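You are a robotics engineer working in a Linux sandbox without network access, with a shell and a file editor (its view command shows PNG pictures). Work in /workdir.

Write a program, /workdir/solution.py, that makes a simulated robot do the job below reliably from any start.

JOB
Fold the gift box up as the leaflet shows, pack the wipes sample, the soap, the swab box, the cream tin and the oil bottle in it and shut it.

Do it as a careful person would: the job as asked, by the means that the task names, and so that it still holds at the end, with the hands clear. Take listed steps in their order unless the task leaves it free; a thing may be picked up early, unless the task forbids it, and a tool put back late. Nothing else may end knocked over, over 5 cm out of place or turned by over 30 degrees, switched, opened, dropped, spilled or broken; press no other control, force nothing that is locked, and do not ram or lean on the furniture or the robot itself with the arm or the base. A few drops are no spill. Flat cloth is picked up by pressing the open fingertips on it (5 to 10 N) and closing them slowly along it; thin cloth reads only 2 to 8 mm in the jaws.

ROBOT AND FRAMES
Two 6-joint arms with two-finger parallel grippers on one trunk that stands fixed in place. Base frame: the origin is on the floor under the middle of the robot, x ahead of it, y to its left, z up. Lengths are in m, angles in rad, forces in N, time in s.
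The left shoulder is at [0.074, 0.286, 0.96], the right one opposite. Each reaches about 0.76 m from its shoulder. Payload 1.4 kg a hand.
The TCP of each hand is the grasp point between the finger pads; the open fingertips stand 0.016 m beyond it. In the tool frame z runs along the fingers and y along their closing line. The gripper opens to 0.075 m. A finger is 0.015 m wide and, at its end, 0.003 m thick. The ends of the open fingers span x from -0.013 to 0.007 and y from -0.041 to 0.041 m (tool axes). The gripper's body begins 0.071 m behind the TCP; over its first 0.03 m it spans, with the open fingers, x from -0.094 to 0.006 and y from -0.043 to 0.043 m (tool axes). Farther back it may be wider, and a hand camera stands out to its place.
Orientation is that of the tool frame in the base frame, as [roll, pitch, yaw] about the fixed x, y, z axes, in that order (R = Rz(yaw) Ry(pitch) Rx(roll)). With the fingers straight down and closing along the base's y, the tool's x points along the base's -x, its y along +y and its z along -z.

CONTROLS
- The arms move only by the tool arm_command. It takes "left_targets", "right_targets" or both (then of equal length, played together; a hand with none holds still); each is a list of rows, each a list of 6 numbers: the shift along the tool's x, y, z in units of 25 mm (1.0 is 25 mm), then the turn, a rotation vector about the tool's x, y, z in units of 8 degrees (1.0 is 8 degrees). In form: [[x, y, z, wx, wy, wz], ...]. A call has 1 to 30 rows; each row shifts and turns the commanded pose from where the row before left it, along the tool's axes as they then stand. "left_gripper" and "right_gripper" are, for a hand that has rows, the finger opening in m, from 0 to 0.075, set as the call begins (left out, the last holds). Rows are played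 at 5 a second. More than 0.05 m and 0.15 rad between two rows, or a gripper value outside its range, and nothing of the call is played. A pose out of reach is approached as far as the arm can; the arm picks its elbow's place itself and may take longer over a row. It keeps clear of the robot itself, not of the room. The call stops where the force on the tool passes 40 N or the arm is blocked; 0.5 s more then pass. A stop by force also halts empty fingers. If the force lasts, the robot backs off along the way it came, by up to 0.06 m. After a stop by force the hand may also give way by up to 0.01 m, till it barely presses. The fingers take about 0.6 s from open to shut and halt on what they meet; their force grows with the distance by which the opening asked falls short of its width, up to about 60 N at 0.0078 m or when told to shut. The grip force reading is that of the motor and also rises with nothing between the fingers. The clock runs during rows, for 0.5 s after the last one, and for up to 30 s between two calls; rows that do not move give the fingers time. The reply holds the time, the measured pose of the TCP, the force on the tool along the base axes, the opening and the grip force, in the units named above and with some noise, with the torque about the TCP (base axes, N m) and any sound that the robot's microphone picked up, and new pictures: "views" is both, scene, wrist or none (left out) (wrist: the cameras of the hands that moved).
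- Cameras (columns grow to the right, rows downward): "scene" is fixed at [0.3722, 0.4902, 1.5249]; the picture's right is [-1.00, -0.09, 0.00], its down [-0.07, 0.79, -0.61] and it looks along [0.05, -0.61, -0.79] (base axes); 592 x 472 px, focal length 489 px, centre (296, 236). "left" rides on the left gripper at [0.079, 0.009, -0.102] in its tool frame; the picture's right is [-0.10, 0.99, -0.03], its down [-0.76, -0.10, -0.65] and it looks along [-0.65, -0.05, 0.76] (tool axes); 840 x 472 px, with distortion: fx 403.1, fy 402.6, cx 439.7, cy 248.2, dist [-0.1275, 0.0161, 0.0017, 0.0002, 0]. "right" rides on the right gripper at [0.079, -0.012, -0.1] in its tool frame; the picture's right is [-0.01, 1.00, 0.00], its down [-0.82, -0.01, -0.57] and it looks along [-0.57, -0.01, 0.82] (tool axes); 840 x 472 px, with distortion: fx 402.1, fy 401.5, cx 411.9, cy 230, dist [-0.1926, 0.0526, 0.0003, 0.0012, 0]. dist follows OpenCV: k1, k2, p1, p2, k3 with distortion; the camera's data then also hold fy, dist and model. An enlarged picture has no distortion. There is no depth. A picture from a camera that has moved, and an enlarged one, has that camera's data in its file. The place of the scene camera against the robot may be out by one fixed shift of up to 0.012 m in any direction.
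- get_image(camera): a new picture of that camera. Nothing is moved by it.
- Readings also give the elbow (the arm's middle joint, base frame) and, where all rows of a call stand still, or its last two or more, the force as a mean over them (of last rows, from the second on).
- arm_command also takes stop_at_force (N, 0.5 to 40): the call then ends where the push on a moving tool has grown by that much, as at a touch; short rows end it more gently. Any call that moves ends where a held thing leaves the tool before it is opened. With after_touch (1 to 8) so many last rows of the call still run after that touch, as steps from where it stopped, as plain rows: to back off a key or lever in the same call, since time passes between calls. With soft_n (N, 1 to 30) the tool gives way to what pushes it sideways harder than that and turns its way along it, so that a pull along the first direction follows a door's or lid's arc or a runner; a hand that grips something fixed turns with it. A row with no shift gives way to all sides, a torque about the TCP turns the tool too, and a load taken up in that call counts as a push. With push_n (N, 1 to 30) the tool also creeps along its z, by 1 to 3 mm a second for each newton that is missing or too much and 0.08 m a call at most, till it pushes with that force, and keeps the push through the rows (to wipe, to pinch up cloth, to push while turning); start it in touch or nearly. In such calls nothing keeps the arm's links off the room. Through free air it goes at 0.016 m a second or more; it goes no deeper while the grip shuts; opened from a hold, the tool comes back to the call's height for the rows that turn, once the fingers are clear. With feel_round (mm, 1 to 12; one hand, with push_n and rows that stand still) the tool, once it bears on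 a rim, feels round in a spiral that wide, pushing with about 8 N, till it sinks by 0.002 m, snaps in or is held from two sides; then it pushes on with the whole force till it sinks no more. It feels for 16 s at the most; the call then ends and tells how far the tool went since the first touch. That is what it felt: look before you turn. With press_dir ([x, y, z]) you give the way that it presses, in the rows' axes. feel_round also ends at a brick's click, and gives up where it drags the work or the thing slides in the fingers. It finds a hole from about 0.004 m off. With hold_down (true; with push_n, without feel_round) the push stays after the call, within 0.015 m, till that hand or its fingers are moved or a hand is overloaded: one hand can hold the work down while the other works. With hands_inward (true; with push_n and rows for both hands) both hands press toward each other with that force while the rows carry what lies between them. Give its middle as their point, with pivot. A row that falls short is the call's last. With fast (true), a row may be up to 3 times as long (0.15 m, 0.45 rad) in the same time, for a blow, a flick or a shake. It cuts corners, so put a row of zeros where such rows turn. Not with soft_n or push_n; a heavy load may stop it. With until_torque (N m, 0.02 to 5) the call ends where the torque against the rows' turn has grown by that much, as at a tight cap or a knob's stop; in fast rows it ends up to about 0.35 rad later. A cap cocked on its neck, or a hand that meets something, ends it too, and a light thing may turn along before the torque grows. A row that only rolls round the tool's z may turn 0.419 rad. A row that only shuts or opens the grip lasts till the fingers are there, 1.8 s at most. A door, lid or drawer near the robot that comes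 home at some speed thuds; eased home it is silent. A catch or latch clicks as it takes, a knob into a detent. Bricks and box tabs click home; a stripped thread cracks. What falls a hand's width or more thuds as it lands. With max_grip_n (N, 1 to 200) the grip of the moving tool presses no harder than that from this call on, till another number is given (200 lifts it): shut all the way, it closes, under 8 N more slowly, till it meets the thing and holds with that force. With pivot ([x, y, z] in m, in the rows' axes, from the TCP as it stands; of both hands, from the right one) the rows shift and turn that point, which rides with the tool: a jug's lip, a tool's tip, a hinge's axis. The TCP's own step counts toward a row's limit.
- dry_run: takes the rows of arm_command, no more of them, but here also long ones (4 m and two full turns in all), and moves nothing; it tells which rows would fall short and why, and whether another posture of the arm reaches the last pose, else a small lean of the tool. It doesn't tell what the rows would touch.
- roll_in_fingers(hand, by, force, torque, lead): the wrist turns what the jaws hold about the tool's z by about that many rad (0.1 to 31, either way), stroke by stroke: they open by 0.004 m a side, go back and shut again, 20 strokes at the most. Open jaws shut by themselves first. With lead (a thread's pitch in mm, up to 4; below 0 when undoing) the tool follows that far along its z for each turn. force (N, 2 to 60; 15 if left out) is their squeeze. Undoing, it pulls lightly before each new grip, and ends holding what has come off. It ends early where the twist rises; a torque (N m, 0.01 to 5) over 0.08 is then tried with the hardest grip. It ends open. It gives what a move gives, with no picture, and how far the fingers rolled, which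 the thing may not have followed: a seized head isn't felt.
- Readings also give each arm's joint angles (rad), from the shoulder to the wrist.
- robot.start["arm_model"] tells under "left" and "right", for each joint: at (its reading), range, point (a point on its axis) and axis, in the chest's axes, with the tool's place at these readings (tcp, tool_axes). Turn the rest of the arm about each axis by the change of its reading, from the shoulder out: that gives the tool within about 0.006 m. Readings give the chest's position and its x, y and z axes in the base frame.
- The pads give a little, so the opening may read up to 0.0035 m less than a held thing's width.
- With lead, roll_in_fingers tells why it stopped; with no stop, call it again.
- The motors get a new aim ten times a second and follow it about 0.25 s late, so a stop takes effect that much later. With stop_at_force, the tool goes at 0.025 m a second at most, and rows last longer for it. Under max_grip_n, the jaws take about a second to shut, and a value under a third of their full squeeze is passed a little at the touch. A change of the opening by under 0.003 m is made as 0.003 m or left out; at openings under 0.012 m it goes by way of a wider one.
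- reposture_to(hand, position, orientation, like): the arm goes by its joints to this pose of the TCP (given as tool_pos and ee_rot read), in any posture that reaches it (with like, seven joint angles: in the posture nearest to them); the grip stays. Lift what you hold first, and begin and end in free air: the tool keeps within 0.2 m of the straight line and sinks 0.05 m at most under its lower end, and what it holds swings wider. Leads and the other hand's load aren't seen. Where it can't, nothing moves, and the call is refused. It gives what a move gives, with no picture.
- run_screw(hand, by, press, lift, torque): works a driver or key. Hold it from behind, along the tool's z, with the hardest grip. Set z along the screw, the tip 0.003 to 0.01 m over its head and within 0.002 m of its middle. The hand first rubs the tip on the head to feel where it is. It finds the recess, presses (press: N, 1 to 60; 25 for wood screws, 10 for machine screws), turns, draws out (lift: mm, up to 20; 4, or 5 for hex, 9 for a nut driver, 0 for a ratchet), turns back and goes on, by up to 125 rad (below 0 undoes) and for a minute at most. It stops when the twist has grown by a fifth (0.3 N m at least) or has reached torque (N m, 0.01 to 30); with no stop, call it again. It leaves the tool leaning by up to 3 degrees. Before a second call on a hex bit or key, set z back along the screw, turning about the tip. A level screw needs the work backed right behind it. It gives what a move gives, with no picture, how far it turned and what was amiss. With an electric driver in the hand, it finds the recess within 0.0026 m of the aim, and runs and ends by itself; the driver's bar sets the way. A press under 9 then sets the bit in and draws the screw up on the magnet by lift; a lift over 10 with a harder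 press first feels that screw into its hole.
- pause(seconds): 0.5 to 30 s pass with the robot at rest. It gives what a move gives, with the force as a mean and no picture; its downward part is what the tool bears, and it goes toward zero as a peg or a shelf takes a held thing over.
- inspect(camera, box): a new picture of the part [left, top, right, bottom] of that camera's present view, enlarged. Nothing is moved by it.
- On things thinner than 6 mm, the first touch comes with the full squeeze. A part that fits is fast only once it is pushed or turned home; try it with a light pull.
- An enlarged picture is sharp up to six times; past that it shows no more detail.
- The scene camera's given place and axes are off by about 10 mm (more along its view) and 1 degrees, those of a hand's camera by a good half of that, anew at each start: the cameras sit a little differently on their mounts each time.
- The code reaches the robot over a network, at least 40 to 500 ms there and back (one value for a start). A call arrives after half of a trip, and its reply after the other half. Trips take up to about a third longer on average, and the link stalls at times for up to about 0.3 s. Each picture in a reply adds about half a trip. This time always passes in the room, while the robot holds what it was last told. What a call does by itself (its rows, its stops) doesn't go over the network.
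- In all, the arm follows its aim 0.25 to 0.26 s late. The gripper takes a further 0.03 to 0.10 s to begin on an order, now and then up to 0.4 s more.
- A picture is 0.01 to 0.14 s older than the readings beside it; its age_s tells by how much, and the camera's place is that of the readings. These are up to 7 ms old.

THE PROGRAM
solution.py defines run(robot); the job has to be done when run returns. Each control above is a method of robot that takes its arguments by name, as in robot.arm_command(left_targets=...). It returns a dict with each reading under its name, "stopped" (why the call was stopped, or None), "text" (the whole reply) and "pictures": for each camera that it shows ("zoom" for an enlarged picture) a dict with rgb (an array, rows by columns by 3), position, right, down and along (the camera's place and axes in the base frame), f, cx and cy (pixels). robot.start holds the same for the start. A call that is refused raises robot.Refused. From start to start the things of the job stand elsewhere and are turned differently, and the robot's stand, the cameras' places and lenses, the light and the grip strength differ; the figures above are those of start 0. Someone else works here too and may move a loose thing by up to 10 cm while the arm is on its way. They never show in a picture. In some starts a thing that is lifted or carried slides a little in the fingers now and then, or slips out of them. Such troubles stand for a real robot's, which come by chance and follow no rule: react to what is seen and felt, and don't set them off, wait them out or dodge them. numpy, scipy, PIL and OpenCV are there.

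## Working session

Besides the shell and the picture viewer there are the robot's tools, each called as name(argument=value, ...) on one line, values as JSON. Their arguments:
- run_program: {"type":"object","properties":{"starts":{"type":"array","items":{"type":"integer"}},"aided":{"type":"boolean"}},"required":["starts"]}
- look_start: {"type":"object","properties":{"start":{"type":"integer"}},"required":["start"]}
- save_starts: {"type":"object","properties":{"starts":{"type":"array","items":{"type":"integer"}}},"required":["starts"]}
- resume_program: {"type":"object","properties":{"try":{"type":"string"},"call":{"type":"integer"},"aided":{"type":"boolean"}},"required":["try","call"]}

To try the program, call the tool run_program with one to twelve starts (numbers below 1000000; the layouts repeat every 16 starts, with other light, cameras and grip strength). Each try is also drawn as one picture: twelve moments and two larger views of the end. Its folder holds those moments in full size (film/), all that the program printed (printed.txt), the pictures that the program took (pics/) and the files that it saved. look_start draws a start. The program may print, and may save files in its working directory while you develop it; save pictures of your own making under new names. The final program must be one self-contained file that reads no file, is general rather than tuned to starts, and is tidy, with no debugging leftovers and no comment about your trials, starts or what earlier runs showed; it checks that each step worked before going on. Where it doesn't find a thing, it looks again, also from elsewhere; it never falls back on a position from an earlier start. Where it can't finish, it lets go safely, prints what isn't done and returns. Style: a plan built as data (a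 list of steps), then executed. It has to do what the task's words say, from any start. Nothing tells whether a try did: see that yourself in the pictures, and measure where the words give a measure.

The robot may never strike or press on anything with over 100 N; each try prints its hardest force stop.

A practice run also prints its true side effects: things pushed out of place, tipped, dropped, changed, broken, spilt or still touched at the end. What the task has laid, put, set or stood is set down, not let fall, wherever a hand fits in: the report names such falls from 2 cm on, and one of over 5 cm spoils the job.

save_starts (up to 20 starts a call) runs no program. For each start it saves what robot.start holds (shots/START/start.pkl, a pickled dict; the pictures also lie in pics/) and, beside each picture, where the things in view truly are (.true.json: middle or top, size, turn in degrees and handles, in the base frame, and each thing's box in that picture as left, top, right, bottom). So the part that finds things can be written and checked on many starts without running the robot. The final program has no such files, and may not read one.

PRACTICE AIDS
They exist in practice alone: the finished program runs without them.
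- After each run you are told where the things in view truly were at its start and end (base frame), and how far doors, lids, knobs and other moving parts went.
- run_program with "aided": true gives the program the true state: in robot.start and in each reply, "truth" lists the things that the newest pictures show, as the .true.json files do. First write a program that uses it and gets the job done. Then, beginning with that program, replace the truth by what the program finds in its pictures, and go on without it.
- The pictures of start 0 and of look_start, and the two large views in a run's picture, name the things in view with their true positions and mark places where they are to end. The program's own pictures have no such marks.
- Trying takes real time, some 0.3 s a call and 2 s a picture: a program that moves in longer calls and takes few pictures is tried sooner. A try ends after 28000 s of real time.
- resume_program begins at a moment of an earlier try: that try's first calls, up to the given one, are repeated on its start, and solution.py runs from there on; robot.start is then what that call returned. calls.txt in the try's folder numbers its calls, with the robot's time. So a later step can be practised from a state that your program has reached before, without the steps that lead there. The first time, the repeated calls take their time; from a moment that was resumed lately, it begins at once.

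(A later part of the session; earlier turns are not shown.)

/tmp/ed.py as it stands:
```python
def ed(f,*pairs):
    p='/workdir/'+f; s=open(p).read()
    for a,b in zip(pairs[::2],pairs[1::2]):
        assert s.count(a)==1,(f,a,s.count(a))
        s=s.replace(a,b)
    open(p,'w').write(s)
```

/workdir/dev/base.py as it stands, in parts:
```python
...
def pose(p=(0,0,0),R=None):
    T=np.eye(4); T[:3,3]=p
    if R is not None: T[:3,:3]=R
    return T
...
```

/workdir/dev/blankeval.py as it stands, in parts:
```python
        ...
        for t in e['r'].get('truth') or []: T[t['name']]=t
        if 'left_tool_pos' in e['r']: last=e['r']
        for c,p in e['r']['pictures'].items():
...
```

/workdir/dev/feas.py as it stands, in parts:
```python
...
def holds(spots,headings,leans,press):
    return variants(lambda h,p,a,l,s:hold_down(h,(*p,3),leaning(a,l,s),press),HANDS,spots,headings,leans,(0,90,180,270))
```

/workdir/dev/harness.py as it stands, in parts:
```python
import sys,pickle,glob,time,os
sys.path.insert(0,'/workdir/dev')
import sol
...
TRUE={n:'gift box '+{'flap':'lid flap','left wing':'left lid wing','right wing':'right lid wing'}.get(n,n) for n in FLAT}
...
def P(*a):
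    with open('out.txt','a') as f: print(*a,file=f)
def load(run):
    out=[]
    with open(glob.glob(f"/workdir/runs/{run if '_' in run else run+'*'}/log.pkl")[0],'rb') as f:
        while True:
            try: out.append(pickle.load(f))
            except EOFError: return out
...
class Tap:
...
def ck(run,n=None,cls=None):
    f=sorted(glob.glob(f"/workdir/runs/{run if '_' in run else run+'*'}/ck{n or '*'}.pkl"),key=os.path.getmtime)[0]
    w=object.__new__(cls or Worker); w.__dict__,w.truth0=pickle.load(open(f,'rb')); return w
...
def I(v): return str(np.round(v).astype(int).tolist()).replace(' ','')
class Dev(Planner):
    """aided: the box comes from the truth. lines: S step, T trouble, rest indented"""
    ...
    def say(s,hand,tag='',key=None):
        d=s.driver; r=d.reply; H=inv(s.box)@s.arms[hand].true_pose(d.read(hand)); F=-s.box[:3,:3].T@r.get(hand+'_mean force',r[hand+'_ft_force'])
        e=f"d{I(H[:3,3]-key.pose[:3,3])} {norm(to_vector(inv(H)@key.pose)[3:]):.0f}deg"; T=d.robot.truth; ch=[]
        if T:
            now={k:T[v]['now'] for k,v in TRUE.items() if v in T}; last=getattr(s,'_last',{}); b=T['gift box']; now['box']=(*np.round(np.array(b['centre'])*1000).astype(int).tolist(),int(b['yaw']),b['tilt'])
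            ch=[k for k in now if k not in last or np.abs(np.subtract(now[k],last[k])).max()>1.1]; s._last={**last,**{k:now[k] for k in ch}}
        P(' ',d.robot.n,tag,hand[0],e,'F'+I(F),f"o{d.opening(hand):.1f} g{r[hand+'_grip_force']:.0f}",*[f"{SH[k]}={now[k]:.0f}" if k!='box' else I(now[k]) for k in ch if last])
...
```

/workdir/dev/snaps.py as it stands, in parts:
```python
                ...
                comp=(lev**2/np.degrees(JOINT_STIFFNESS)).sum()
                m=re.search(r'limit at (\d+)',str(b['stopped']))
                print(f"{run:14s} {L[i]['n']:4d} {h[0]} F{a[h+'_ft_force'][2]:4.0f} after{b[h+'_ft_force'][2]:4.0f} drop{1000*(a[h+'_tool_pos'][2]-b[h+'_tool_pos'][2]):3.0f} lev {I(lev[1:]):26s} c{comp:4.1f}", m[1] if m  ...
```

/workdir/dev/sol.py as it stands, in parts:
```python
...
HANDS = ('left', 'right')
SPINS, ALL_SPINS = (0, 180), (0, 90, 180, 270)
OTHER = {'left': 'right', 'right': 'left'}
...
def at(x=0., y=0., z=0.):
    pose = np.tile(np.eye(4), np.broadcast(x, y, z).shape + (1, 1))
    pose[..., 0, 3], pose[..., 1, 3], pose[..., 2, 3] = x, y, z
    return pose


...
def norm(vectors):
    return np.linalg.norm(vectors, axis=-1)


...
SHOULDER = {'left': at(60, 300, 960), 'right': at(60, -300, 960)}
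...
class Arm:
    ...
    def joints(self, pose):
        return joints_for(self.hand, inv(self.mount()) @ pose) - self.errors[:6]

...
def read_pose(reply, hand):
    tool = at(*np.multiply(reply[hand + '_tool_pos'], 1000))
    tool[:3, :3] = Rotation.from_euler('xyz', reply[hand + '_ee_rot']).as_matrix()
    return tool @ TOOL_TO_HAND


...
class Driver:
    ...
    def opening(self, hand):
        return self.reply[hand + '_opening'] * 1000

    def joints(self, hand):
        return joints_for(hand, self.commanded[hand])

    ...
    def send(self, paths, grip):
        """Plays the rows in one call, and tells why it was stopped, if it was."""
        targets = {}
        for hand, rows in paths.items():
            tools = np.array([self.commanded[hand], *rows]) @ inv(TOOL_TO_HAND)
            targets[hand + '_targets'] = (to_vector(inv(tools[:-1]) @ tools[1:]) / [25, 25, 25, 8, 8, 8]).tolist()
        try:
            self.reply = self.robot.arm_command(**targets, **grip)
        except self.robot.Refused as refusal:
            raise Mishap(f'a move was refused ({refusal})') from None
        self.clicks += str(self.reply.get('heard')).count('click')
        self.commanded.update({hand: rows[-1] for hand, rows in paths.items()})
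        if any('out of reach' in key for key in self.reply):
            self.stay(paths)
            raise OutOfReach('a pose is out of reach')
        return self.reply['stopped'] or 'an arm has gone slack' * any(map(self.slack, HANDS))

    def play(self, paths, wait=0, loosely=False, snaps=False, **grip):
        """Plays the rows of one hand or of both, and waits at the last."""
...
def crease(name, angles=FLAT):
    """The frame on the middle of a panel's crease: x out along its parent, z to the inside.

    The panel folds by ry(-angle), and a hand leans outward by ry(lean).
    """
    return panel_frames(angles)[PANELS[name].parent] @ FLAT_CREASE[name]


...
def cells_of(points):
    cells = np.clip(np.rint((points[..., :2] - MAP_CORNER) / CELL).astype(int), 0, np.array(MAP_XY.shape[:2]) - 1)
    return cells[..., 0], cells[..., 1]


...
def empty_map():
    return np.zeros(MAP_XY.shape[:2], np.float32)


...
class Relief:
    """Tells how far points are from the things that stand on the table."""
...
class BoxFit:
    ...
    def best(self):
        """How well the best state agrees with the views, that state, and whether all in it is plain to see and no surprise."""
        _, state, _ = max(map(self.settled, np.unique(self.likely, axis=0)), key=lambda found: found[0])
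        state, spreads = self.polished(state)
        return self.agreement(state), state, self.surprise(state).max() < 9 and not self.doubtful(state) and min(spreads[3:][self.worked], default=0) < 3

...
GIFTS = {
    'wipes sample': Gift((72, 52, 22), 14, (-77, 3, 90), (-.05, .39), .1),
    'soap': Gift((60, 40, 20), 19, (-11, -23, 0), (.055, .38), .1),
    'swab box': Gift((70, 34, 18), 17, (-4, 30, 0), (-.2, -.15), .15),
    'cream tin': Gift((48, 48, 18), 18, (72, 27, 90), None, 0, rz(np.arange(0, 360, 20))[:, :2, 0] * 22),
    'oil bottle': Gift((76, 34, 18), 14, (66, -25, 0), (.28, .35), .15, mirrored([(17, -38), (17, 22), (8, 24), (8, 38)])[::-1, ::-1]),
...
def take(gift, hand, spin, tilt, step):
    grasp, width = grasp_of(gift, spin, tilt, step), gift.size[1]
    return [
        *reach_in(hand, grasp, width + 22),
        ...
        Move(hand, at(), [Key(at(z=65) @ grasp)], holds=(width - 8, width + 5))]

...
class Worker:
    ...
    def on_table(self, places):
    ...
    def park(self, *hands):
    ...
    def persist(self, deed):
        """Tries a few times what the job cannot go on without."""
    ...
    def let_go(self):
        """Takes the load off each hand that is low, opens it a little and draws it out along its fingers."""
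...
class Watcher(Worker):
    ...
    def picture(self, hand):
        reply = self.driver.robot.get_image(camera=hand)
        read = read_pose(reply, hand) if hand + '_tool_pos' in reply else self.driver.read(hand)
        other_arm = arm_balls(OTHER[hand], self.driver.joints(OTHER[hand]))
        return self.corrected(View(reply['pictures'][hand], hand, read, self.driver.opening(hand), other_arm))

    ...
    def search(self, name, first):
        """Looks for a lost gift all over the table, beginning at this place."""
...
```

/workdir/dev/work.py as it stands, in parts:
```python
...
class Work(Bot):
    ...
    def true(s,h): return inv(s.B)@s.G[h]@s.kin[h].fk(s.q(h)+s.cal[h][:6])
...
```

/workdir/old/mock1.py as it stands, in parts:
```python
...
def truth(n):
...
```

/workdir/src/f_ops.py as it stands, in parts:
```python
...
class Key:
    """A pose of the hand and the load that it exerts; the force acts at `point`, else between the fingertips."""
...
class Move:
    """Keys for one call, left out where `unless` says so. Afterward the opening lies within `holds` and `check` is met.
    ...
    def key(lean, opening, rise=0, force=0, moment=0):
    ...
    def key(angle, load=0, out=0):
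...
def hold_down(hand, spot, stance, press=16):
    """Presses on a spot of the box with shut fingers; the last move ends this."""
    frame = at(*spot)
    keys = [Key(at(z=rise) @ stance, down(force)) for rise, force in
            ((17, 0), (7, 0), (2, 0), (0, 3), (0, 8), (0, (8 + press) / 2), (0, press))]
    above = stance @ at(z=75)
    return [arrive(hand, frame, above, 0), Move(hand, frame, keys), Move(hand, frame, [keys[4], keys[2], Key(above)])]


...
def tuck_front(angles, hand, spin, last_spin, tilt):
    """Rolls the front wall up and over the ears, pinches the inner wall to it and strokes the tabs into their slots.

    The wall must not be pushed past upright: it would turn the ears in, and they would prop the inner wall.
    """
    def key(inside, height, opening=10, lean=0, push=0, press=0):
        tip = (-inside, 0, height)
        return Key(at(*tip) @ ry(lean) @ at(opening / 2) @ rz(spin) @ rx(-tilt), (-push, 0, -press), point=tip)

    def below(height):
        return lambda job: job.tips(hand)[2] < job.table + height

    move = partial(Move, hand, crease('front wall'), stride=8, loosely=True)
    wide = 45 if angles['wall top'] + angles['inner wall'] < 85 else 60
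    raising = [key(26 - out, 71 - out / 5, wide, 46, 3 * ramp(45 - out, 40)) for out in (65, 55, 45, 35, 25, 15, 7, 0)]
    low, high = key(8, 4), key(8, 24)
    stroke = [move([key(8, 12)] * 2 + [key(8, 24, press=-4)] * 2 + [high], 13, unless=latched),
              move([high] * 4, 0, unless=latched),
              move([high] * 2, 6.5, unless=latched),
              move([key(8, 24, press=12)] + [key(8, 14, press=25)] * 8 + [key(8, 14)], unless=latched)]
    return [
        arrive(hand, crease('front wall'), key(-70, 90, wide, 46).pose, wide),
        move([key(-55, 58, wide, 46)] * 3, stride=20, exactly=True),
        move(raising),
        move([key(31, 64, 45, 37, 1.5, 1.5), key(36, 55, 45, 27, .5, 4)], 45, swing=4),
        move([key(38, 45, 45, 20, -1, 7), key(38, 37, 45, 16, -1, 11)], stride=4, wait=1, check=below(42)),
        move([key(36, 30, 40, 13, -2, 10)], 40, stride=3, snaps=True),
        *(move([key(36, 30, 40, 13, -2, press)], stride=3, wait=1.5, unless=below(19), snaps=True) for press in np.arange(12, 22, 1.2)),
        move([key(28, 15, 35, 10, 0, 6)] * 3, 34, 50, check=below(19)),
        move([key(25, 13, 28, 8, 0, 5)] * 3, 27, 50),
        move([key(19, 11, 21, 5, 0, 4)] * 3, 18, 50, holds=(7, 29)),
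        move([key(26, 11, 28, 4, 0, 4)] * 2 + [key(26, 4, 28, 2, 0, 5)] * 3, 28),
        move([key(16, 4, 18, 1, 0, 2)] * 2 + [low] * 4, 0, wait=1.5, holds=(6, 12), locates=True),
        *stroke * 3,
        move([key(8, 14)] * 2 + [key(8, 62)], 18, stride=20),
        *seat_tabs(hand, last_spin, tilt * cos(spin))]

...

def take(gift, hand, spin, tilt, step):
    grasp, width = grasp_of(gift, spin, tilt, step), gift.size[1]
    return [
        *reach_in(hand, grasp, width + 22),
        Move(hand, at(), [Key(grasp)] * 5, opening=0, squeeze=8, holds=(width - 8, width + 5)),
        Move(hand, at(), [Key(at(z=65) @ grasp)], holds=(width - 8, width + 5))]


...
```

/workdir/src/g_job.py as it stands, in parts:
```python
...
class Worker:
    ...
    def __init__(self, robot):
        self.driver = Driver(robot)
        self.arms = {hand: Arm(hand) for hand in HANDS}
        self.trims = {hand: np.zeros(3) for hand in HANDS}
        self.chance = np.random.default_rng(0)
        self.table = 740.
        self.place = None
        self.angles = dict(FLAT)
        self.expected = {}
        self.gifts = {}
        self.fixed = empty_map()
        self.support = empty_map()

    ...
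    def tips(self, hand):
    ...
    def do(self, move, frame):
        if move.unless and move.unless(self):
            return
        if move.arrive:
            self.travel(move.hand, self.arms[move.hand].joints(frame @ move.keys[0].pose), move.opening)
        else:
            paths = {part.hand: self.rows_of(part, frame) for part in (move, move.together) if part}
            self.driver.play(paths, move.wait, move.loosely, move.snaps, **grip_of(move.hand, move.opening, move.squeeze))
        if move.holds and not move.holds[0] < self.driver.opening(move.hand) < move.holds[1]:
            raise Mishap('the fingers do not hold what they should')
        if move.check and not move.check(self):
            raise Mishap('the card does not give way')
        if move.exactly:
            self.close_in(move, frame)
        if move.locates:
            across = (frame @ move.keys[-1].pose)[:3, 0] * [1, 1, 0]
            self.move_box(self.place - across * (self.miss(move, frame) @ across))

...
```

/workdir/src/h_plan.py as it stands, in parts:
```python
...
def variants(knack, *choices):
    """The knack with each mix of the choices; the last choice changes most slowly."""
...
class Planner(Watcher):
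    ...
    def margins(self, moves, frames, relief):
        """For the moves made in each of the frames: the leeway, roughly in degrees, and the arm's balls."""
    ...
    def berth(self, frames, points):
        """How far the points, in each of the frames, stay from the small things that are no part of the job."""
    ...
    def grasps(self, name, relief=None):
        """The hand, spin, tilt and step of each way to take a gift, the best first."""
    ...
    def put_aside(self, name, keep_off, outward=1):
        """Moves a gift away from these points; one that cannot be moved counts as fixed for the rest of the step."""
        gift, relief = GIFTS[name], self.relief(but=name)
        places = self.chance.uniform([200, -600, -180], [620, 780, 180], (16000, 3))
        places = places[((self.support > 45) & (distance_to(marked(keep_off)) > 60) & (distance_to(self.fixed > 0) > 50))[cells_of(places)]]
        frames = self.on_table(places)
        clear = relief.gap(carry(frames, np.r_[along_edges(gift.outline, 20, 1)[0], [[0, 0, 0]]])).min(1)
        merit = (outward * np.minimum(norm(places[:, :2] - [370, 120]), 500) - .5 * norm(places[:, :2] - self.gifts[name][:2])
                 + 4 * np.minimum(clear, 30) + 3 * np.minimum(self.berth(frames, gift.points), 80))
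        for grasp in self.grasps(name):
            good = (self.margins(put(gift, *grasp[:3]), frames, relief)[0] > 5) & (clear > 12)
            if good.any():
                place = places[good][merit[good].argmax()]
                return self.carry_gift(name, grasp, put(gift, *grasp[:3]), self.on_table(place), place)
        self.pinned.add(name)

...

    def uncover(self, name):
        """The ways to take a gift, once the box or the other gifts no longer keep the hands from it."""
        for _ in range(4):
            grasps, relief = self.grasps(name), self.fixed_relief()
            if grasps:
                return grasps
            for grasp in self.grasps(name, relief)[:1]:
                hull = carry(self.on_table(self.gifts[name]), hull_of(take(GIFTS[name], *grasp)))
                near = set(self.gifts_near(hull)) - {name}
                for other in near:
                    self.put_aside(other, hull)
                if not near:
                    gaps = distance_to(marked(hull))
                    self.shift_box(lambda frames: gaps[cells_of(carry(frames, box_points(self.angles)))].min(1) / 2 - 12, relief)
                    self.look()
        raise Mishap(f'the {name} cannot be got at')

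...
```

```bash
cd /workdir && dev/step '08[34]_*' 'fw tuck' 45 1 ' [4-6] [lr] .*(wt|iw)=' | cut -c1-120
```

```text
083_start34
 587 4 r d[0,1,6] 1deg F[0,3,-1] o45.1 g1 fw=85 wt=51 lfe=92
 588 5 r d[2,2,4] 1deg F[2,0,-4] o45.1 g1 fw=90 wt=69 iw=6 lfe=104 rs=83 rfe=105
 589 6 r d[2,-1,2] 1deg F[1,1,-13] o45.1 g1 wt=89 iw=12 lfe=106 rs=92 rfe=107
083_start37
 506 4 r d[2,2,4] 1deg F[1,4,-1] o45.1 g1 fw=86 wt=48 lfe=94
 507 5 r d[1,2,3] 1deg F[0,0,-4] o45.1 g1 fw=90 wt=66 iw=6 lfe=104 rs=83 rfe=101
 508 6 r d[-3,-1,-2] 2deg F[0,0,-12] o45.3 g2 fw=88 wt=92 iw=13 lfe=102 rs=91 rfe=99
083_start39
 478 4 r d[0,2,4] 1deg F[2,4,-2] o45.4 g1 fw=88 wt=48 lfe=96 rfe=96
 479 5 r d[1,2,5] 1deg F[1,1,-5] o45.4 g2 fw=92 wt=64 iw=6 ls=82 lfe=106 rs=82 rfe=106
 480 6 r d[-1,-1,-1] 1deg F[1,0,-12] o45.4 g2 wt=89 iw=12 ls=92 rs=92
083_start40
 489 4 r d[-2,3,-2] 1deg F[-3,3,0] o44.8 g1 fw=83 wt=61 lfe=95
 490 5 r d[-2,5,-5] 1deg F[-1,1,-4] o45.0 g1 fw=90 wt=78 iw=6 ls=85 lfe=111 rfe=108
 491 6 r d[-2,2,2] 1deg F[2,0,-14] o45.1 g2 wt=88 iw=10 ls=92
083_start44
 450 4 r d[2,1,4] 1deg F[1,4,-2] o45.2 g1 fw=88 wt=51 lfe=96 rfe=96
 451 5 r d[2,0,1] 0deg F[1,1,-4] o45.2 g1 fw=90 wt=71 iw=5 lfe=106 rs=83 rfe=106
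 452 6 r d[0,-3,1] 1deg F[1,1,-13] o45.2 g1 wt=90 iw=11 rs=92
083_start48
 461 5 r d[1,8,11] 2deg F[1,2,-7] o45.0 g0 fw=98 wt=49 iw=3 ls=70 lfe=121 rfe=121
 462 6 r d[1,7,18] 2deg F[0,3,-19] o44.8 g0 fw=99 wt=56 iw=6 ls=72 lfe=131 rfe=131
083_start52
 624 4 r d[-2,0,1] 0deg F[3,6,-2] o45.2 g1 fw=83 wt=55
 625 5 r d[-2,0,-1] 1deg F[0,1,-6] o45.2 g1 fw=86 wt=74 iw=6 lfe=101 rs=83 rfe=102
 626 6 r d[-4,-2,-1] 1deg F[1,0,-12] o45.4 g2 wt=94 iw=11 rs=92
084_start105
 533 4 r d[-2,3,-1] 1deg F[0,2,-1] o45.0 g0 fw=83 wt=60 rfe=93
 534 5 r d[-2,3,-4] 1deg F[2,1,-4] o45.0 g0 fw=89 wt=78 iw=6 lfe=109 rs=85 rfe=107
 535 6 r d[-4,1,1] 2deg F[1,0,-15] o45.4 g2 wt=90 iw=10 rs=92
084_start42
 492 5 r d[3,0,1] 0deg F[2,3,-5] o45.3 g1 fw=86 wt=75 iw=5 ls=83 lfe=102 rfe=102
 493 6 r d[2,-3,1] 1deg F[1,2,-13] o45.3 g1 fw=84 wt=94 iw=12 ls=92
084_start43
 568 4 r d[2,3,5] 1deg F[2,5,-2] o45.5 g1 fw=88 wt=50 lfe=95 rfe=96
 569 5 r d[3,2,2] 1deg F[1,2,-5] o45.8 g2 wt=71 iw=5 lfe=104 rs=83 rfe=104
 570 6 r d[2,-1,0] 1deg F[1,1,-12] o45.8 g2 wt=92 iw=11 rs=92
084_start49
 545 5 r d[2,1,1] 1deg F[1,1,-3] o45.2 g1 fw=90 wt=70 iw=6 lfe=105 rs=83 rfe=106
 546 6 r d[-1,-1,0] 1deg F[1,1,-12] o45.2 g2 wt=90 iw=12 rs=92
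084_start51
 597 4 r d[2,1,4] 1deg F[2,4,-1] o45.1 g1 fw=86 wt=53 lfe=94 rfe=94
 598 5 r d[3,1,2] 1deg F[0,1,-3] o45.1 g1 fw=90 wt=71 iw=5 lfe=106 rs=83 rfe=106
 599 6 r d[3,-1,2] 1deg F[1,2,-13] o45.1 g1 wt=88 iw=11 lfe=108 rs=92 rfe=108
084_start61
 514 4 r d[-1,0,3] 1deg F[2,4,-1] o45.1 g0 fw=84 wt=51 lfe=96
 515 5 r d[-2,0,2] 1deg F[1,0,-5] o45.1 g1 fw=88 wt=70 iw=6 lfe=110 rs=82 rfe=102
 516 6 r d[-4,0,1] 2deg F[0,0,-15] o45.3 g3 wt=89 iw=9 lfe=116 rs=91 rfe=105
084_start64
 493 5 r d[0,-1,1] 1deg F[-2,1,-4] o45.2 g1 fw=83 wt=80 iw=5 ls=84 lfe=102 rfe=101
 494 6 r d[-1,-4,3] 1deg F[0,-1,-10] o45.2 g2 wt=94 iw=13 ls=92
084_start68
 617 4 r d[0,1,5] 1deg F[0,2,1] o44.9 g1 fw=86 wt=48 lfe=94
 618 5 r d[0,1,3] 1deg F[2,1,-4] o45.1 g2 fw=89 wt=67 iw=6 ls=82 lfe=104 rfe=103
 619 6 r d[-3,-2,-1] 1deg F[1,0,-12] o45.1 g2 fw=88 wt=92 iw=11 ls=92
```

```bash
cd /workdir && cat > dev/snaps2.py <<'E'
import sys,re; sys.path.insert(0,'/workdir/dev')
from harness import *
for d in sorted(sum((glob.glob('/workdir/runs/'+g+'_*') for g in sys.argv[1:]),[])):
    run=os.path.basename(d)
    try: L=load(run)
    except Exception as e: continue
    L=[e for e in L if 'left_tool_pos' in e['r'] and e['name']!='get_image']
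    def pressing(a,h): return 33<a[h+'_opening']*1000<47 and a[h+'_ft_force'][2]>6 and a[OTHER[h]+'_ft_force'][2]>8
    for i in range(1,len(L)):
        a,b=L[i-1]['r'],L[i]['r']
        for h in HANDS:
            if L[i]['name']=='arm_command' and pressing(a,h) and (a[h+'_tool_pos'][2]-b[h+'_tool_pos'][2]>.012 or 'limit' in str(b['stopped'])):
                j=i-1
                while j>0 and pressing(L[j-1]['r'],h): j-=1
                s=''
                for e in L[j:i+1]:
                    r=e['r']; T={t['name']:t for t in r.get('truth',[])}; g=lambda n:T.get(TRUE[n],{}).get('now',0)
                    s+=f" | {r.get(h+'_mean force',r[h+'_ft_force'])[2]:.0f}N {1000*(L[j]['r'][h+'_tool_pos'][2]-r[h+'_tool_pos'][2]):.1f} i{g('inner wall'):.0f}"
                m=re.search(r'limit at (\d+)',str(b['stopped']))
                print(run[1:].replace('_start','_'),s,'STOP '+m[1] if m else '')
E
python3 dev/snaps2.py '078' '08[2-4]'
```

```text
78_16  | 14N 0.0 i10 | 18N 0.8 i13 | 19N 2.1 i15 | 20N 5.2 i19 | 20N 9.0 i29 | 6N 21.4 i48 
78_21  | 13N 0.0 i12 | 15N 1.4 i14 | 16N 2.6 i17 | 18N 6.7 i29 | 16N 30.3 i61 
78_23  | 14N 0.0 i12 | 17N 0.2 i13 | 19N 1.2 i15 | 19N 2.6 i18 | 20N 5.2 i25 | 19N 30.7 i53 
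78_24  | 14N 0.0 i13 | 16N -0.4 i14 | 18N 0.4 i16 | 19N 2.1 i20 | 20N 6.2 i27 | 18N 28.8 i55 
78_26  | 12N 0.0 i14 | 16N 0.4 i16 | 18N 0.6 i17 | 20N 1.9 i20 | 20N 4.3 i24 | 21N 7.2 i32 | 20N 21.4 i39 STOP 59
78_27  | 13N 0.0 i11 | 16N 0.3 i14 | 18N 2.0 i17 | 18N 4.7 i25 | 19N 21.2 i45 STOP 40
78_28  | 13N 0.0 i14 | 16N 0.9 i17 | 17N 3.7 i24 | 16N 27.0 i56 
82_33  | 12N 0.0 i11 | 14N -0.6 i14 | 16N 0.3 i15 | 16N 1.1 i17 | 17N 3.5 i22 | 17N 8.2 i33 | 1N 21.2 i46 STOP 48
82_35  | 13N 0.0 i10 | 15N -1.0 i12 | 17N -0.6 i14 | 18N 0.4 i15 | 19N 1.9 i18 | 19N 4.7 i26 | 17N 29.5 i56 
82_36  | 13N 0.0 i11 | 15N -0.6 i13 | 16N 0.0 i14 | 17N 1.1 i16 | 18N 2.9 i20 | 18N 6.6 i28 | 17N 30.6 i57 
82_38  | 15N 0.0 i12 | 18N -0.9 i14 | 17N -0.6 i16 | 17N -0.3 i17 | 18N 0.9 i19 | 18N 2.7 i24 | 17N 5.7 i32 | 6N 28.4 i47 
82_45  | 14N 0.0 i20 | 15N -2.2 i22 | 13N -0.9 i24 | 13N 0.9 i29 | 12N 14.7 i35 
82_46  | 13N 0.0 i11 | 14N -1.1 i12 | 16N -0.7 i12 | 17N -0.3 i13 | 19N 0.0 i13 | 20N 0.9 i14 | 20N 2.6 i15 | 22N 2.7 i18 | 22N 6.4 i26 | 21N 32.5 i62 
82_47  | 13N 0.0 i11 | 17N -0.9 i12 | 16N -0.5 i14 | 18N 0.7 i17 | 19N 2.9 i23 | 17N 29.1 i60 
83_34  | 13N 0.0 i12 | 16N -0.8 i15 | 16N -0.1 i17 | 16N 1.1 i19 | 17N 3.7 i26 | 0N 24.0 i42 
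83_37  | 12N 0.0 i13 | 12N 0.2 i16 | 14N 1.9 i21 | 14N 7.3 i33 | 12N 28.5 i59 
83_39  | 12N 0.0 i12 | 10N -0.2 i17 | 15N 0.4 i18 | 16N 2.6 i23 | 15N 24.7 i45 STOP 40
83_40  | 14N 0.0 i10 | 16N -0.7 i11 | 16N -0.4 i12 | 18N 0.2 i13 | 19N 0.7 i14 | 20N 1.6 i16 | 21N 3.1 i19 | 22N 5.4 i26 | 20N 31.7 i54 
83_44  | 13N 0.0 i11 | 14N -0.1 i14 | 16N 0.1 i16 | 17N 1.0 i17 | 18N 3.0 i21 | 18N 7.1 i32 | 16N 29.8 i56 
83_48  | 14N 0.0 i9 | 15N -0.8 i10 | 17N 0.6 i13 | 18N 1.7 i14 | 19N 3.9 i18 | 19N 7.8 i26 | 13N 32.0 i65 
83_52  | 12N 0.0 i11 | 15N -0.5 i13 | 16N 0.3 i14 | 17N 1.5 i16 | 17N 4.0 i23 | 17N 20.9 i47 
84_105  | 15N 0.0 i10 | 16N -1.1 i11 | 16N -0.8 i12 | 17N 0.2 i13 | 18N 0.7 i14 | 20N 1.8 i16 | 20N 3.4 i21 | 20N 7.5 i29 | -0N 22.6 i46 STOP 50
84_42  | 13N 0.0 i12 | 15N -1.5 i14 | 17N -1.6 i15 | 18N -0.4 i18 | 18N 2.1 i25 | 18N 21.8 i44 STOP 40
84_43  | 12N 0.0 i11 | 12N -0.5 i15 | 16N 0.2 i17 | 17N 1.3 i19 | 17N 3.5 i25 | 16N 28.6 i64 
84_49  | 12N 0.0 i12 | 14N -0.1 i14 | 15N 0.6 i16 | 16N 2.7 i20 | 16N 7.2 i31 | 14N 30.0 i58 
84_51  | 13N 0.0 i11 | 14N -1.0 i15 | 17N -0.5 i16 | 18N 0.6 i18 | 19N 2.8 i24 | 18N 23.9 i44 STOP 86
84_61  | 15N 0.0 i9 | 15N -0.5 i10 | 18N -0.2 i11 | 18N 0.2 i12 | 20N 0.7 i12 | 21N 1.5 i13 | 22N 3.3 i14 | 22N 4.4 i14 | 24N 5.4 i16 | 25N 7.4 i20 | 25N 12.2 i27 | -0N 26.4 i56 
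84_64  | 10N 0.0 i13 | 13N 0.1 i16 | 14N 0.9 i16 | 15N 1.4 i18 | 15N 2.5 i19 | 16N 3.8 i22 | 17N 6.1 i28 | 16N 33.5 i56 
84_68  | 12N 0.0 i11 | 14N -0.5 i14 | 15N 0.2 i16 | 16N 1.8 i18 | 16N 4.3 i24 | 15N 29.6 i62 
```

```bash
cd /workdir && cat > /tmp/reach.py <<'E'
import sys,re,json; sys.path.insert(0,'/workdir/dev')
from harness import *
w=ck('084_start68',91,Dev); rel=Relief(w.table,empty_map()); w.support[:]=999
for name in ('wipes sample','soap','cream tin'):
    g=GIFTS[name]
    for tilts in (range(-44,45,11),range(-66,67,11)):
        out=[]
        for yaw in (0,30,45,60,75,90):
            r=np.arange(450,800,5.); fr=w.on_table(np.c_[60+r,300+0*r,yaw+0*r])
            m=np.max([w.margins(take(g,*gr),fr,rel)[0] for gr in product(['left'],range(0,360,30 if g.round else 180),tilts,[0] if g.round else (0,-15,15))],0)
            out.append(int(r[m>0].max()))
        print(name,tilts,out)
for s in range(16):
    T={}
    for f in glob.glob(f'/workdir/shots/{s}/**/*.true.json',recursive=True):
        d=json.load(open(f))
        for t in (d if isinstance(d,list) else d.get('things',d.get('truth'))): T[t['name']]=t
    print(s,[ (n[:4],int(min(np.hypot(T[n]['centre'][0]*1000-60,T[n]['centre'][1]*1000-y) for y in (300,-300)))) for n in GIFTS if n in T])
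E
python3 /tmp/reach.py; grep -h "^M aside" runs/08[2-4]*/out.txt | python3 -c "
import sys,re,numpy as np
r=[]
for l in sys.stdin:
    a,b=[eval(x) for x in re.findall(r'\[.*?\]',l)]
    if a!=b: r.append(min(np.hypot(b[0]-60,b[1]-y) for y in (300,-300)))
print(len(r),np.percentile(r,[10,25,50,75,90,100]))"; grep -h -B3 "not where it was" runs/0[78]*/out.txt | grep gift | cut -c1-100
```

```text
wipes sample range(-44, 45, 11) [665, 665, 650, 635, 585, 565]
wipes sample range(-66, 67, 11) [735, 725, 695, 650, 585, 565]
soap range(-44, 45, 11) [665, 670, 660, 640, 595, 575]
soap range(-66, 67, 11) [735, 725, 700, 660, 595, 575]
cream tin range(-44, 45, 11) [665, 665, 660, 665, 660, 665]
cream tin range(-66, 67, 11) [735, 735, 730, 735, 730, 735]
0 [('wipe', 278), ('soap', 454), ('swab', 537), ('crea', 319), ('oil ', 377)]
1 [('wipe', 321), ('soap', 548), ('swab', 379), ('crea', 258), ('oil ', 410)]
2 [('wipe', 375), ('soap', 335), ('swab', 399), ('crea', 535), ('oil ', 318)]
3 [('wipe', 433), ('soap', 464), ('swab', 303), ('crea', 311), ('oil ', 376)]
4 [('wipe', 547), ('soap', 474), ('swab', 379), ('crea', 509), ('oil ', 396)]
5 [('wipe', 433), ('soap', 511), ('swab', 397), ('crea', 441), ('oil ', 316)]
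6 [('wipe', 601), ('soap', 456), ('swab', 418), ('crea', 337), ('oil ', 566)]
7 [('wipe', 403), ('soap', 568), ('swab', 244), ('crea', 333), ('oil ', 400)]
8 [('wipe', 644), ('soap', 449), ('swab', 526), ('crea', 438), ('oil ', 334)]
9 [('wipe', 417), ('soap', 357), ('swab', 391), ('crea', 204), ('oil ', 313)]
10 [('wipe', 252), ('soap', 288), ('swab', 368), ('crea', 201), ('oil ', 453)]
11 [('wipe', 341), ('soap', 489), ('swab', 266), ('crea', 488), ('oil ', 318)]
12 [('wipe', 452), ('soap', 493), ('swab', 271), ('crea', 305), ('oil ', 399)]
13 [('wipe', 397), ('soap', 293), ('swab', 523), ('crea', 297), ('oil ', 586)]
14 [('wipe', 402), ('soap', 535), ('swab', 274), ('crea', 304), ('oil ', 419)]
15 [('wipe', 565), ('soap', 425), ('swab', 378), ('crea', 304), ('oil ', 432)]
69 [262.32275282 337.08307581 421.31816956 500.72048091 517.84587411
 607.77133858]
  gift soap [355,-5,-9] true [354,-3,169] 0 [0.748, 0.768]
  gift wipes sample [515,-2,-156] true [511,-3,-157] 0 [0.746, 0.768]
  gift cream tin [242,-65,0] true [240,-64,-131] 180 [0.745, 0.763]
  gift soap [549,94,-144] true [547,95,35] 0 [0.746, 0.766]
  gift wipes sample [461,24,-15] true [459,24,-14] 0 [0.75, 0.772]
  gift oil bottle [558,49,-36] true [556,51,-36] 0 [0.749, 0.767]
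  gift cream tin [184,135,0] true [184,138,-153] 0 [0.736, 0.754]
  gift cream tin [185,135,0] true [184,138,-153] 0 [0.736, 0.754]
  gift cream tin [185,135,0] true [184,138,-153] 0 [0.736, 0.754]
  gift cream tin [185,136,0] true [184,138,-153] 0 [0.736, 0.754]
  gift cream tin [182,138,0] true [184,138,-153] 0 [0.736, 0.754]
  gift cream tin [186,135,0] true [184,138,-153] 0 [0.736, 0.754]
  gift cream tin [183,138,0] true [184,138,-153] 0 [0.736, 0.754]
  gift cream tin [185,136,0] true [184,138,-153] 0 [0.736, 0.754]
  gift cream tin [184,136,0] true [184,138,-153] 0 [0.736, 0.754]
  gift cream tin [186,136,0] true [184,138,-153] 0 [0.736, 0.754]
  gift oil bottle [217,-123,114] true [218,-124,114] 0 [0.745, 0.763]
  gift cream tin [185,137,0] true [184,137,-153] 0 [0.736, 0.754]
  gift oil bottle [328,-223,-21] true [330,-219,-22] 0 [0.749, 0.767]
  gift wipes sample [704,579,-27] true [700,579,-28] 180 [0.736, 0.758]
```

```bash
cd /workdir && cat dev/ed.py dev/build dev/full.py dev/pinch.py | head -60; sed -n '/^class Relief/,/^def /p' src/e_room.py; sed -n '/^def hand_points/,/^def /p' src/*.py | head -30
```

```text
def ed(f,*pairs):
    p='/workdir/'+f; s=open(p).read()
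    for a,b in zip(pairs[::2],pairs[1::2]):
        assert s.count(a)==1,(f,a,s.count(a))
        s=s.replace(a,b)
    open(p,'w').write(s)
#!/bin/bash
cd /workdir; python - <<'P'
import glob
open('dev/sol.py','w').write('\n\n'.join(open(f).read() for f in sorted(glob.glob('src/*.py'))))
P
import sys; sys.path.insert(0,'/workdir/dev')
from harness import *
def run(robot):
    w=Dev(Tap(robot)); w.persist(w.survey); go(w)
import sys; sys.path.insert(0,'/workdir/dev')
from harness import *
old=sol.tuck_front
def tuck(angles,hand,spin,last,tilt):
    m=old(angles,hand,spin,last,tilt); i=[k for k,x in enumerate(m) if x.locates][0]
    return m[:i]+[replace(m[i-1],opening=50),replace(m[i-5],opening=70),replace(m[3],opening=70)]
def run(robot):
    sol.tuck_front=tuck
    w=resume_any(robot,{'078_start27':487})
    w.attempt(plan_of(w)[15])
    sol.tuck_front=old
    w.attempt(plan_of(w)[15])
class Relief:
    """Tells how far points are from the things that stand on the table."""

    def __init__(self, table, heights):
        beside = np.array([distance_to(heights > z) for z in range(0, 400, 10)]) ** 2
        squares = np.minimum(beside, 80 ** 2)
        for layers in range(1, 9):
            np.minimum(squares[layers:], beside[:-layers] + (10 * layers - 10) ** 2, out=squares[layers:])
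        self.table, self.gaps = table, np.sqrt(squares)

    def gap(self, points):
        layer = np.clip((points[..., 2] - self.table) // 10, 0, len(self.gaps) - 1).astype(int)
        return self.gaps[(layer, *cells_of(points))]


def in_sight(view, hand_poses, points):
def hand_points(opening):
    """Points on the hull of the hand."""
    fingers = [(side * min(43, opening / 2 + thickness), 6 - share * finger_width(z), z)
               for z, thickness in zip(FINGER_HEIGHTS, FINGER_THICKNESS) for side in (-1, 1) for share in (0, .5, 1)]
    return np.array([*fingers, *product((-43, 0, 43), (-94, -44, 6), (87, 125)),
                     *product((-30, 30), (-74, -14), (165, 215)), *product((-18, 18), (65, 100), (108, 140))])


def grown(image, margin):
```

```bash
cd /workdir && cat > /tmp/e1.py <<'E'
import sys; sys.path.insert(0,'/workdir/dev')
from ed import ed
ed('src/f_ops.py',
'''    The wall must not be pushed past upright: it would turn the ears in, and they would prop the inner wall.
''','''    The wall must not be pushed past upright: it would turn the ears in, and they would prop the inner wall.
    The press on the inner wall is eased as soon as it yields, or the finger would strike the floor.
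''',
'''    move = partial(Move, hand, crease('front wall'), stride=8, loosely=True)
    wide =''','''    def presses(fastest):
        return [move([key(36, 30, 40, 13, -2, press)], stride=3 if i else 20, wait=1.5 if i else 4, snaps=True,
                     unless=lambda job, i=i: below(19)(job) or i and job.sunk > fastest) for i, press in enumerate(np.arange(11, 22, 1.2))]

    move = partial(Move, hand, crease('front wall'), stride=8, loosely=True)
    wide =''',
'''        *(move([key(36, 30, 40, 13, -2, press)], stride=3, wait=1.5, unless=below(19), snaps=True) for press in np.arange(12, 22, 1.2)),
''','''        *presses(1.6), *presses(2.5), *presses(99),
''',
'''def take(gift''','''def drag_gift(gift, shift, hand, stance):
    """Presses the shut fingers on a gift and drags it by this shift; the frame has the table's axes."""
    top = np.array([*shift / norm(shift) * 5, gift.size[2] + 3])
    start, end = (hold_down(hand, top + [*shift * share, 0], stance, 6) for share in (0, 1))
    return [*start[:2], Move(hand, at(*shift), [Key(at(*top) @ stance, (*shift / norm(shift) * 2, -6))], stride=10), end[2]]


def take(gift''',
'''((17, 0), (7, 0), (2, 0), (0, 3), (0, 8), (0, (8 + press) / 2), (0, press))]''',
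'''((17, 0), (7, 0), (2, 0), (0, .2 * press), (0, .55 * press), (0, .8 * press), (0, press))]''')
ed('src/g_job.py',
'''            return
        if move.arrive:''','''            return
        height = self.tips(move.hand)[2]
        if move.arrive:''',
'''        if move.holds and not move.holds[0]''','''        self.sunk = height - self.tips(move.hand)[2]
        if move.holds and self.driver.opening(move.hand) > move.holds[1]:
            self.driver.play({move.hand: [self.driver.commanded[move.hand]]}, 1)
        if move.holds and not move.holds[0]''',
'''        self.chance = np''','''        self.sunk = 0
        self.chance = np''')
ed('src/h_plan.py',
'''                 + 4 * np.minimum(clear, 30) + 3 * np.minimum(self.berth(frames, gift.points), 80))''',
'''                 + 4 * np.minimum(clear, 30) + 3 * np.minimum(self.berth(frames, gift.points), 80)
                 - 3 * np.maximum(norm(np.abs(places[:, :2]) - SHOULDER['left'][:2, 3]), 460))''',
'''    def uncover(self, name):
        """The ways to take a gift, once the box or the other gifts no longer keep the hands from it."""
''','''    def draw_near(self, name):
        """Drags a gift toward the strip where the hands reach best."""
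        x, y, _ = self.gifts[name]
        shift, frame, relief = np.array([370 - x, 250 * np.sign(y) - y]), at(x, y, self.table), self.relief(but=name)
        shift *= min(1, 110 / norm(shift))
        drags = variants(partial(drag_gift, GIFTS[name], shift), HANDS, variants(leaning, range(0, 360, 20), (15, 40, 52, 60), SPINS))
        leeway = np.array([self.margins(moves, frame[None], relief)[0][0] for moves in drags])
        if leeway.max() > 0:
            self.perform(drags[leeway.argmax()], frame)
            self.search(name, self.gifts.pop(name)[:2] + shift)

    def uncover(self, name):
        """The ways to take a gift, once neither its place nor the box nor the other gifts keep the hands from it."""
''',
'''            for grasp in self.grasps(name, relief)[:1]:
''','''            grasps = self.grasps(name, relief)
            if not grasps:
                self.draw_near(name)
            for grasp in grasps[:1]:
''')
E
python3 /tmp/e1.py && dev/build && cat > /tmp/t1.py <<'E'
import sys,re,json; sys.path.insert(0,'/workdir/dev')
from harness import *
w=ck('084_start68',854,Dev)
def perform(m,f):
    k=m[1].keys[-1]; print(m[0].hand,I(k.pose[:3,2]*100),I(w.arms[m[0].hand].joints(f@k.pose)),w.margins(m,f[None],w.relief(but='wipes sample'))[0])
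w.perform=perform; w.search=lambda *a:print(a)
print(w.gifts, w.support[cells_of(w.gifts['wipes sample'])])
t=time.time(); w.draw_near('wipes sample'); print(time.time()-t)
E
python3 /tmp/t1.py
```

```text
{'soap': array([414.1, 537.4,  23.7]), 'swab box': array([500.3, 538.7, 116.3]), 'oil bottle': array([388.9, -87.5,  21. ]), 'cream tin': array([252.9, -39.4, -38.5]), 'wipes sample': array([704., 579., -27.])} 495.0
left [-79,0,62] [25,72,-30,-1,-18,106] [3.8]
('wipes sample', array([625.6, 501.8]))
0.43908262252807617
```

```bash
cd /workdir && cat > solution.py <<'E'
import sys; sys.path.insert(0,'/workdir/dev')
from harness import *
def run(robot):
    w=Dev(Tap(robot)); w.persist(w.survey)
    def far(n): return norm(np.abs(w.gifts[n][:2])-[60,300])
    for name in sorted(GIFTS,key=lambda n:-far(n))[:4]:
        a=w.gifts[name]
        try: w.draw_near(name)
        except Mishap as e: P('T',e); w.let_go()
        t=w.driver.robot.truth[name]
        P('S drag',name,I(a),I(w.gifts.get(name,[0])),'true',I(np.array(t['centre'])*1000),t['yaw'],t['tilt'])
    w.park()
E
```

```text
(no output)
```

run_program(starts=[8,13], aided=true)

```text
start 8: the program ran to its end; ended at 219 s after 127 calls; force stops 0; side effects: none; picture: runs/085_start8/film.png
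truly, at the start (base frame, m): gift box middle [0.485, 0.191, 0.736], turned 108.0 degrees; wipes sample middle [0.638, -0.014, 0.745], turned 174.0 degrees; gift box inside top [0.484, 0.19, 0.738], turned 108.0 degrees; soap middle [0.504, -0.229, 0.744], turned 45.0 degrees; swab box middle [0.553, -0.115, 0.743], turned 104.0 degrees; cream tin middle [0.461, -0.123, 0.743], turned -162.0 degrees; oil bottle middle [0.354, -0.14, 0.743], turned 111.0 degrees; gift box lid middle [0.325, 0.139, 0.736], turned to 0.1 degrees (shut 90.0, open 0.0); gift box lid flap middle [0.252, 0.116, 0.736], turned to -0.0 degrees (shut 90.0, open 0.0); gift box left lid wing middle [0.363, 0.011, 0.736], turned to 0.0 degrees (shut 90.0, open 0.0); gift box back wall middle [0.403, 0.164, 0.736], turned to -0.0 degrees (shut 90.0, open 0.0); gift box left back ear middle [0.447, 0.027, 0.736], turned to 0.0 degrees (shut 90.0, open 0.0); gift box right lid wing middle [0.282, 0.266, 0.736], turned to 0.0 degrees (shut 90.0, open 0.0); gift box right back ear middle [0.359, 0.301, 0.736], turned to 0.0 degrees (shut 90.0, open 0.0); gift box left side middle [0.529, 0.053, 0.736], turned to -0.0 degrees (shut 90.0, open 0.0); gift box right side middle [0.441, 0.328, 0.736], turned to -0.0 degrees (shut 90.0, open 0.0)
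truly, at the end (base frame, m): gift box middle [0.485, 0.191, 0.736], turned 108.0 degrees; wipes sample middle [0.638, -0.014, 0.745], turned 174.0 degrees; gift box inside top [0.484, 0.19, 0.738], turned 108.0 degrees; soap middle [0.394, -0.27, 0.744], turned 54.0 degrees; swab box middle [0.527, -0.121, 0.751], turned 104.0 degrees; cream tin middle [0.395, -0.21, 0.743], turned -161.0 degrees; oil bottle middle [0.354, -0.14, 0.743], turned 111.0 degrees; gift box right lid wing middle [0.282, 0.266, 0.736], turned to 0.0 degrees (shut 90.0, open 0.0); gift box right back ear middle [0.359, 0.301, 0.736], turned to 0.0 degrees (shut 90.0, open 0.0); gift box right side middle [0.441, 0.328, 0.736], turned to -0.0 degrees (shut 90.0, open 0.0); tub nozzle middle [0.541, 0.492, 0.747], turned -32.0 degrees
truly, parts that move: gift box lid turns from 90 (shut) to 0 (open) degrees: 0.1 at the start, 0.1 to 0.1 on the way, 0.1 at the end; gift box lid flap turns from 90 (shut) to 0 (open) degrees: -0 at the start, -0 to -0 on the way, -0 at the end; gift box left lid wing turns from 90 (shut) to 0 (open) degrees: 0 at the start, 0 to 0 on the way, 0 at the end; gift box back wall turns from 90 (shut) to 0 (open) degrees: -0 at the start, -0 to -0 on the way, -0 at the end; gift box left back ear turns from 90 (shut) to 0 (open) degrees: 0 at the start, 0 to 0 on the way, 0 at the end; gift box right lid wing turns from 90 (shut) to 0 (open) degrees: 0 at the start, 0 to 0 on the way, 0 at the end; gift box right back ear turns from 90 (shut) to 0 (open) degrees: 0 at the start, 0 to 0 on the way, 0 at the end; gift box left side turns from 90 (shut) to 0 (open) degrees: -0 at the start, -0 to -0 on the way, -0 at the end

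start 13: the program ran to its end; ended at 272 s after 123 calls; force stops 0; side effects: none; picture: runs/085_start13/film.png
truly, at the start (base frame, m): gift box middle [0.291, 0.201, 0.734], turned 73.0 degrees; wipes sample middle [0.411, -0.113, 0.743], turned -112.0 degrees; gift box inside top [0.289, 0.201, 0.735], turned 73.0 degrees; soap middle [0.268, -0.093, 0.742], turned -177.0 degrees; swab box middle [0.544, 0.1, 0.741], turned 82.0 degrees; cream tin middle [0.328, -0.17, 0.741], turned 130.0 degrees; oil bottle middle [0.565, -0.001, 0.741], turned -36.0 degrees; gift box front wall middle [0.373, 0.175, 0.734], turned to -0.1 degrees (shut 90.0, open 0.0); gift box wall top middle [0.398, 0.167, 0.734], turned to 0.0 degrees (shut 90.0, open 0.0); gift box inner wall middle [0.422, 0.16, 0.734], turned to 0.0 degrees (shut 90.0, open 0.0); gift box left front ear middle [0.333, 0.037, 0.734], turned to -0.0 degrees (shut 90.0, open 0.0); gift box right front ear middle [0.419, 0.312, 0.734], turned to -0.0 degrees (shut 90.0, open 0.0); gift box left side middle [0.248, 0.063, 0.734], turned to -0.0 degrees (shut 90.0, open 0.0); gift box back wall middle [0.208, 0.227, 0.734], turned to -0.0 degrees (shut 90.0, open 0.0); gift box right side middle [0.333, 0.339, 0.734], turned to -0.0 degrees (shut 90.0, open 0.0); gift box left back ear middle [0.166, 0.089, 0.734], turned to 0.0 degrees (shut 90.0, open 0.0)
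truly, at the end (base frame, m): gift box middle [0.29, 0.202, 0.734], turned 73.0 degrees; wipes sample middle [0.411, -0.113, 0.743], turned -112.0 degrees; soap middle [0.268, -0.093, 0.742], turned -177.0 degrees; swab box middle [0.469, 0.166, 0.741], turned 82.0 degrees; cream tin middle [0.328, -0.17, 0.741], turned 130.0 degrees; gift box right lid wing middle [0.166, 0.38, 0.734], turned to 0.0 degrees (shut 90.0, open 0.0); gift box right back ear middle [0.25, 0.365, 0.734], turned to -0.0 degrees (shut 90.0, open 0.0); gift box right side middle [0.332, 0.34, 0.734], turned to -0.0 degrees (shut 90.0, open 0.0); gift box lid middle [0.129, 0.251, 0.734], turned to 0.1 degrees (shut 90.0, open 0.0); gift box back wall middle [0.207, 0.227, 0.734], turned to -0.0 degrees (shut 90.0, open 0.0); gift box right front ear middle [0.418, 0.313, 0.734], turned to -0.0 degrees (shut 90.0, open 0.0)
truly, parts that move: gift box front wall turns from 90 (shut) to 0 (open) degrees: -0.1 at the start, -0.1 to -0.1 on the way, -0.1 at the end; gift box wall top turns from 90 (shut) to 0 (open) degrees: 0 at the start, 0 to 0 on the way, 0 at the end; gift box inner wall turns from 90 (shut) to 0 (open) degrees: 0 at the start, 0 to 0 on the way, 0 at the end; gift box left front ear turns from 90 (shut) to 0 (open) degrees: -0 at the start, -0 to -0 on the way, -0 at the end; gift box right front ear turns from 90 (shut) to 0 (open) degrees: -0 at the start, -0 to -0 on the way, -0 at the end; gift box left side turns from 90 (shut) to 0 (open) degrees: -0 at the start, -0 to -0 on the way, -0 at the end; gift box back wall turns from 90 (shut) to 0 (open) degrees: -0 at the start, -0 to -0 on the way, -0 at the end; gift box right side turns from 90 (shut) to 0 (open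) degrees: -0 at the start, -0 to -0 on the way, -0 at the end
```

```bash
cd /workdir && cat runs/085*/out.txt | cut -c1-150
```

```text
S survey [278,198,73] 736.9 19 5
ck 95  t 193.3
  way right [-3,-4,21] z [-3,-6,8] y [-9,5,0] q [21,60,-13,7,24,59]
  100 1 r d[-3,3,-4] 1deg F[2,-2,-6] o0.0 g45
  101 2 r d[0,3,-3] 1deg F[-3,1,-6] o0.0 g45
  102 3 r d[1,0,-1] 0deg F[0,0,0] o0.0 g45
S drag oil bottle [551,-5,-36] [489,-87,-36] true [499,-83,741] -35.0 0
  way left [-4,3,21] z [-2,1,10] y [-3,-9,0] q [-19,50,-6,28,2,-85]
  113 1 l d[1,4,-3] 1deg F[-1,1,-7] o0.0 g44
  114 2 l d[-3,2,-4] 1deg F[1,3,-5] o0.0 g45
  115 3 l d[-2,1,-4] 0deg F[1,1,0] o0.0 g44
S drag swab box [530,98,-99] [457,164,-99] true [469,166,741] 82.0 0
S drag wipes sample [398,-118,-111] [398,-118,-111] true [411,-113,743] -112.0 0
S drag cream tin [315,-175,0] [315,-175,0] true [328,-170,741] 130.0 0
S survey [495,190,108] 732.2 19 5
ck 90  t 139.1
S drag wipes sample [649,-13,-9] [649,-13,-9] true [638,-14,745] 174.0 0
  way right [-4,-3,21] z [-2,-1,10] y [-3,9,0] q [15,55,-16,37,2,87]
  95 1 r d[-2,4,-4] 1deg F[0,0,-6] o0.0 g39
  96 2 r d[1,24,-21] 5deg F[0,2,-2] o0.0 g39
  97 3 r d[-1,1,-3] 0deg F[0,1,-1] o0.0 g39
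S drag swab box [561,-116,-78] [536,-121,-87] true [527,-121,751] 104.0 90
  way right [-5,-1,23] z [-1,2,10] y [-9,-5,0] q [16,58,-22,52,-14,-13]
  106 1 r d[3,2,-3] 1deg F[-1,1,-5] o0.0 g41
  107 2 r d[-2,1,-3] 0deg F[0,3,-6] o0.0 g41
  108 3 r d[-2,0,-2] 0deg F[0,1,0] o0.0 g40
S drag soap [515,-230,-135] [407,-252,-135] true [398,-249,744] 45.0 0
  way right [-3,-4,21] z [-2,2,10] y [-6,-8,0] q [30,53,-13,46,-13,-18]
  117 1 r d[3,3,-4] 1deg F[0,1,-6] o0.0 g45
  118 2 r d[0,1,-3] 0deg F[-1,2,-6] o0.0 g44
  119 3 r d[0,0,-3] 0deg F[0,2,0] o0.0 g44
S drag cream tin [471,-123,0] [404,-211,0] true [395,-210,743] -161.0 0
```

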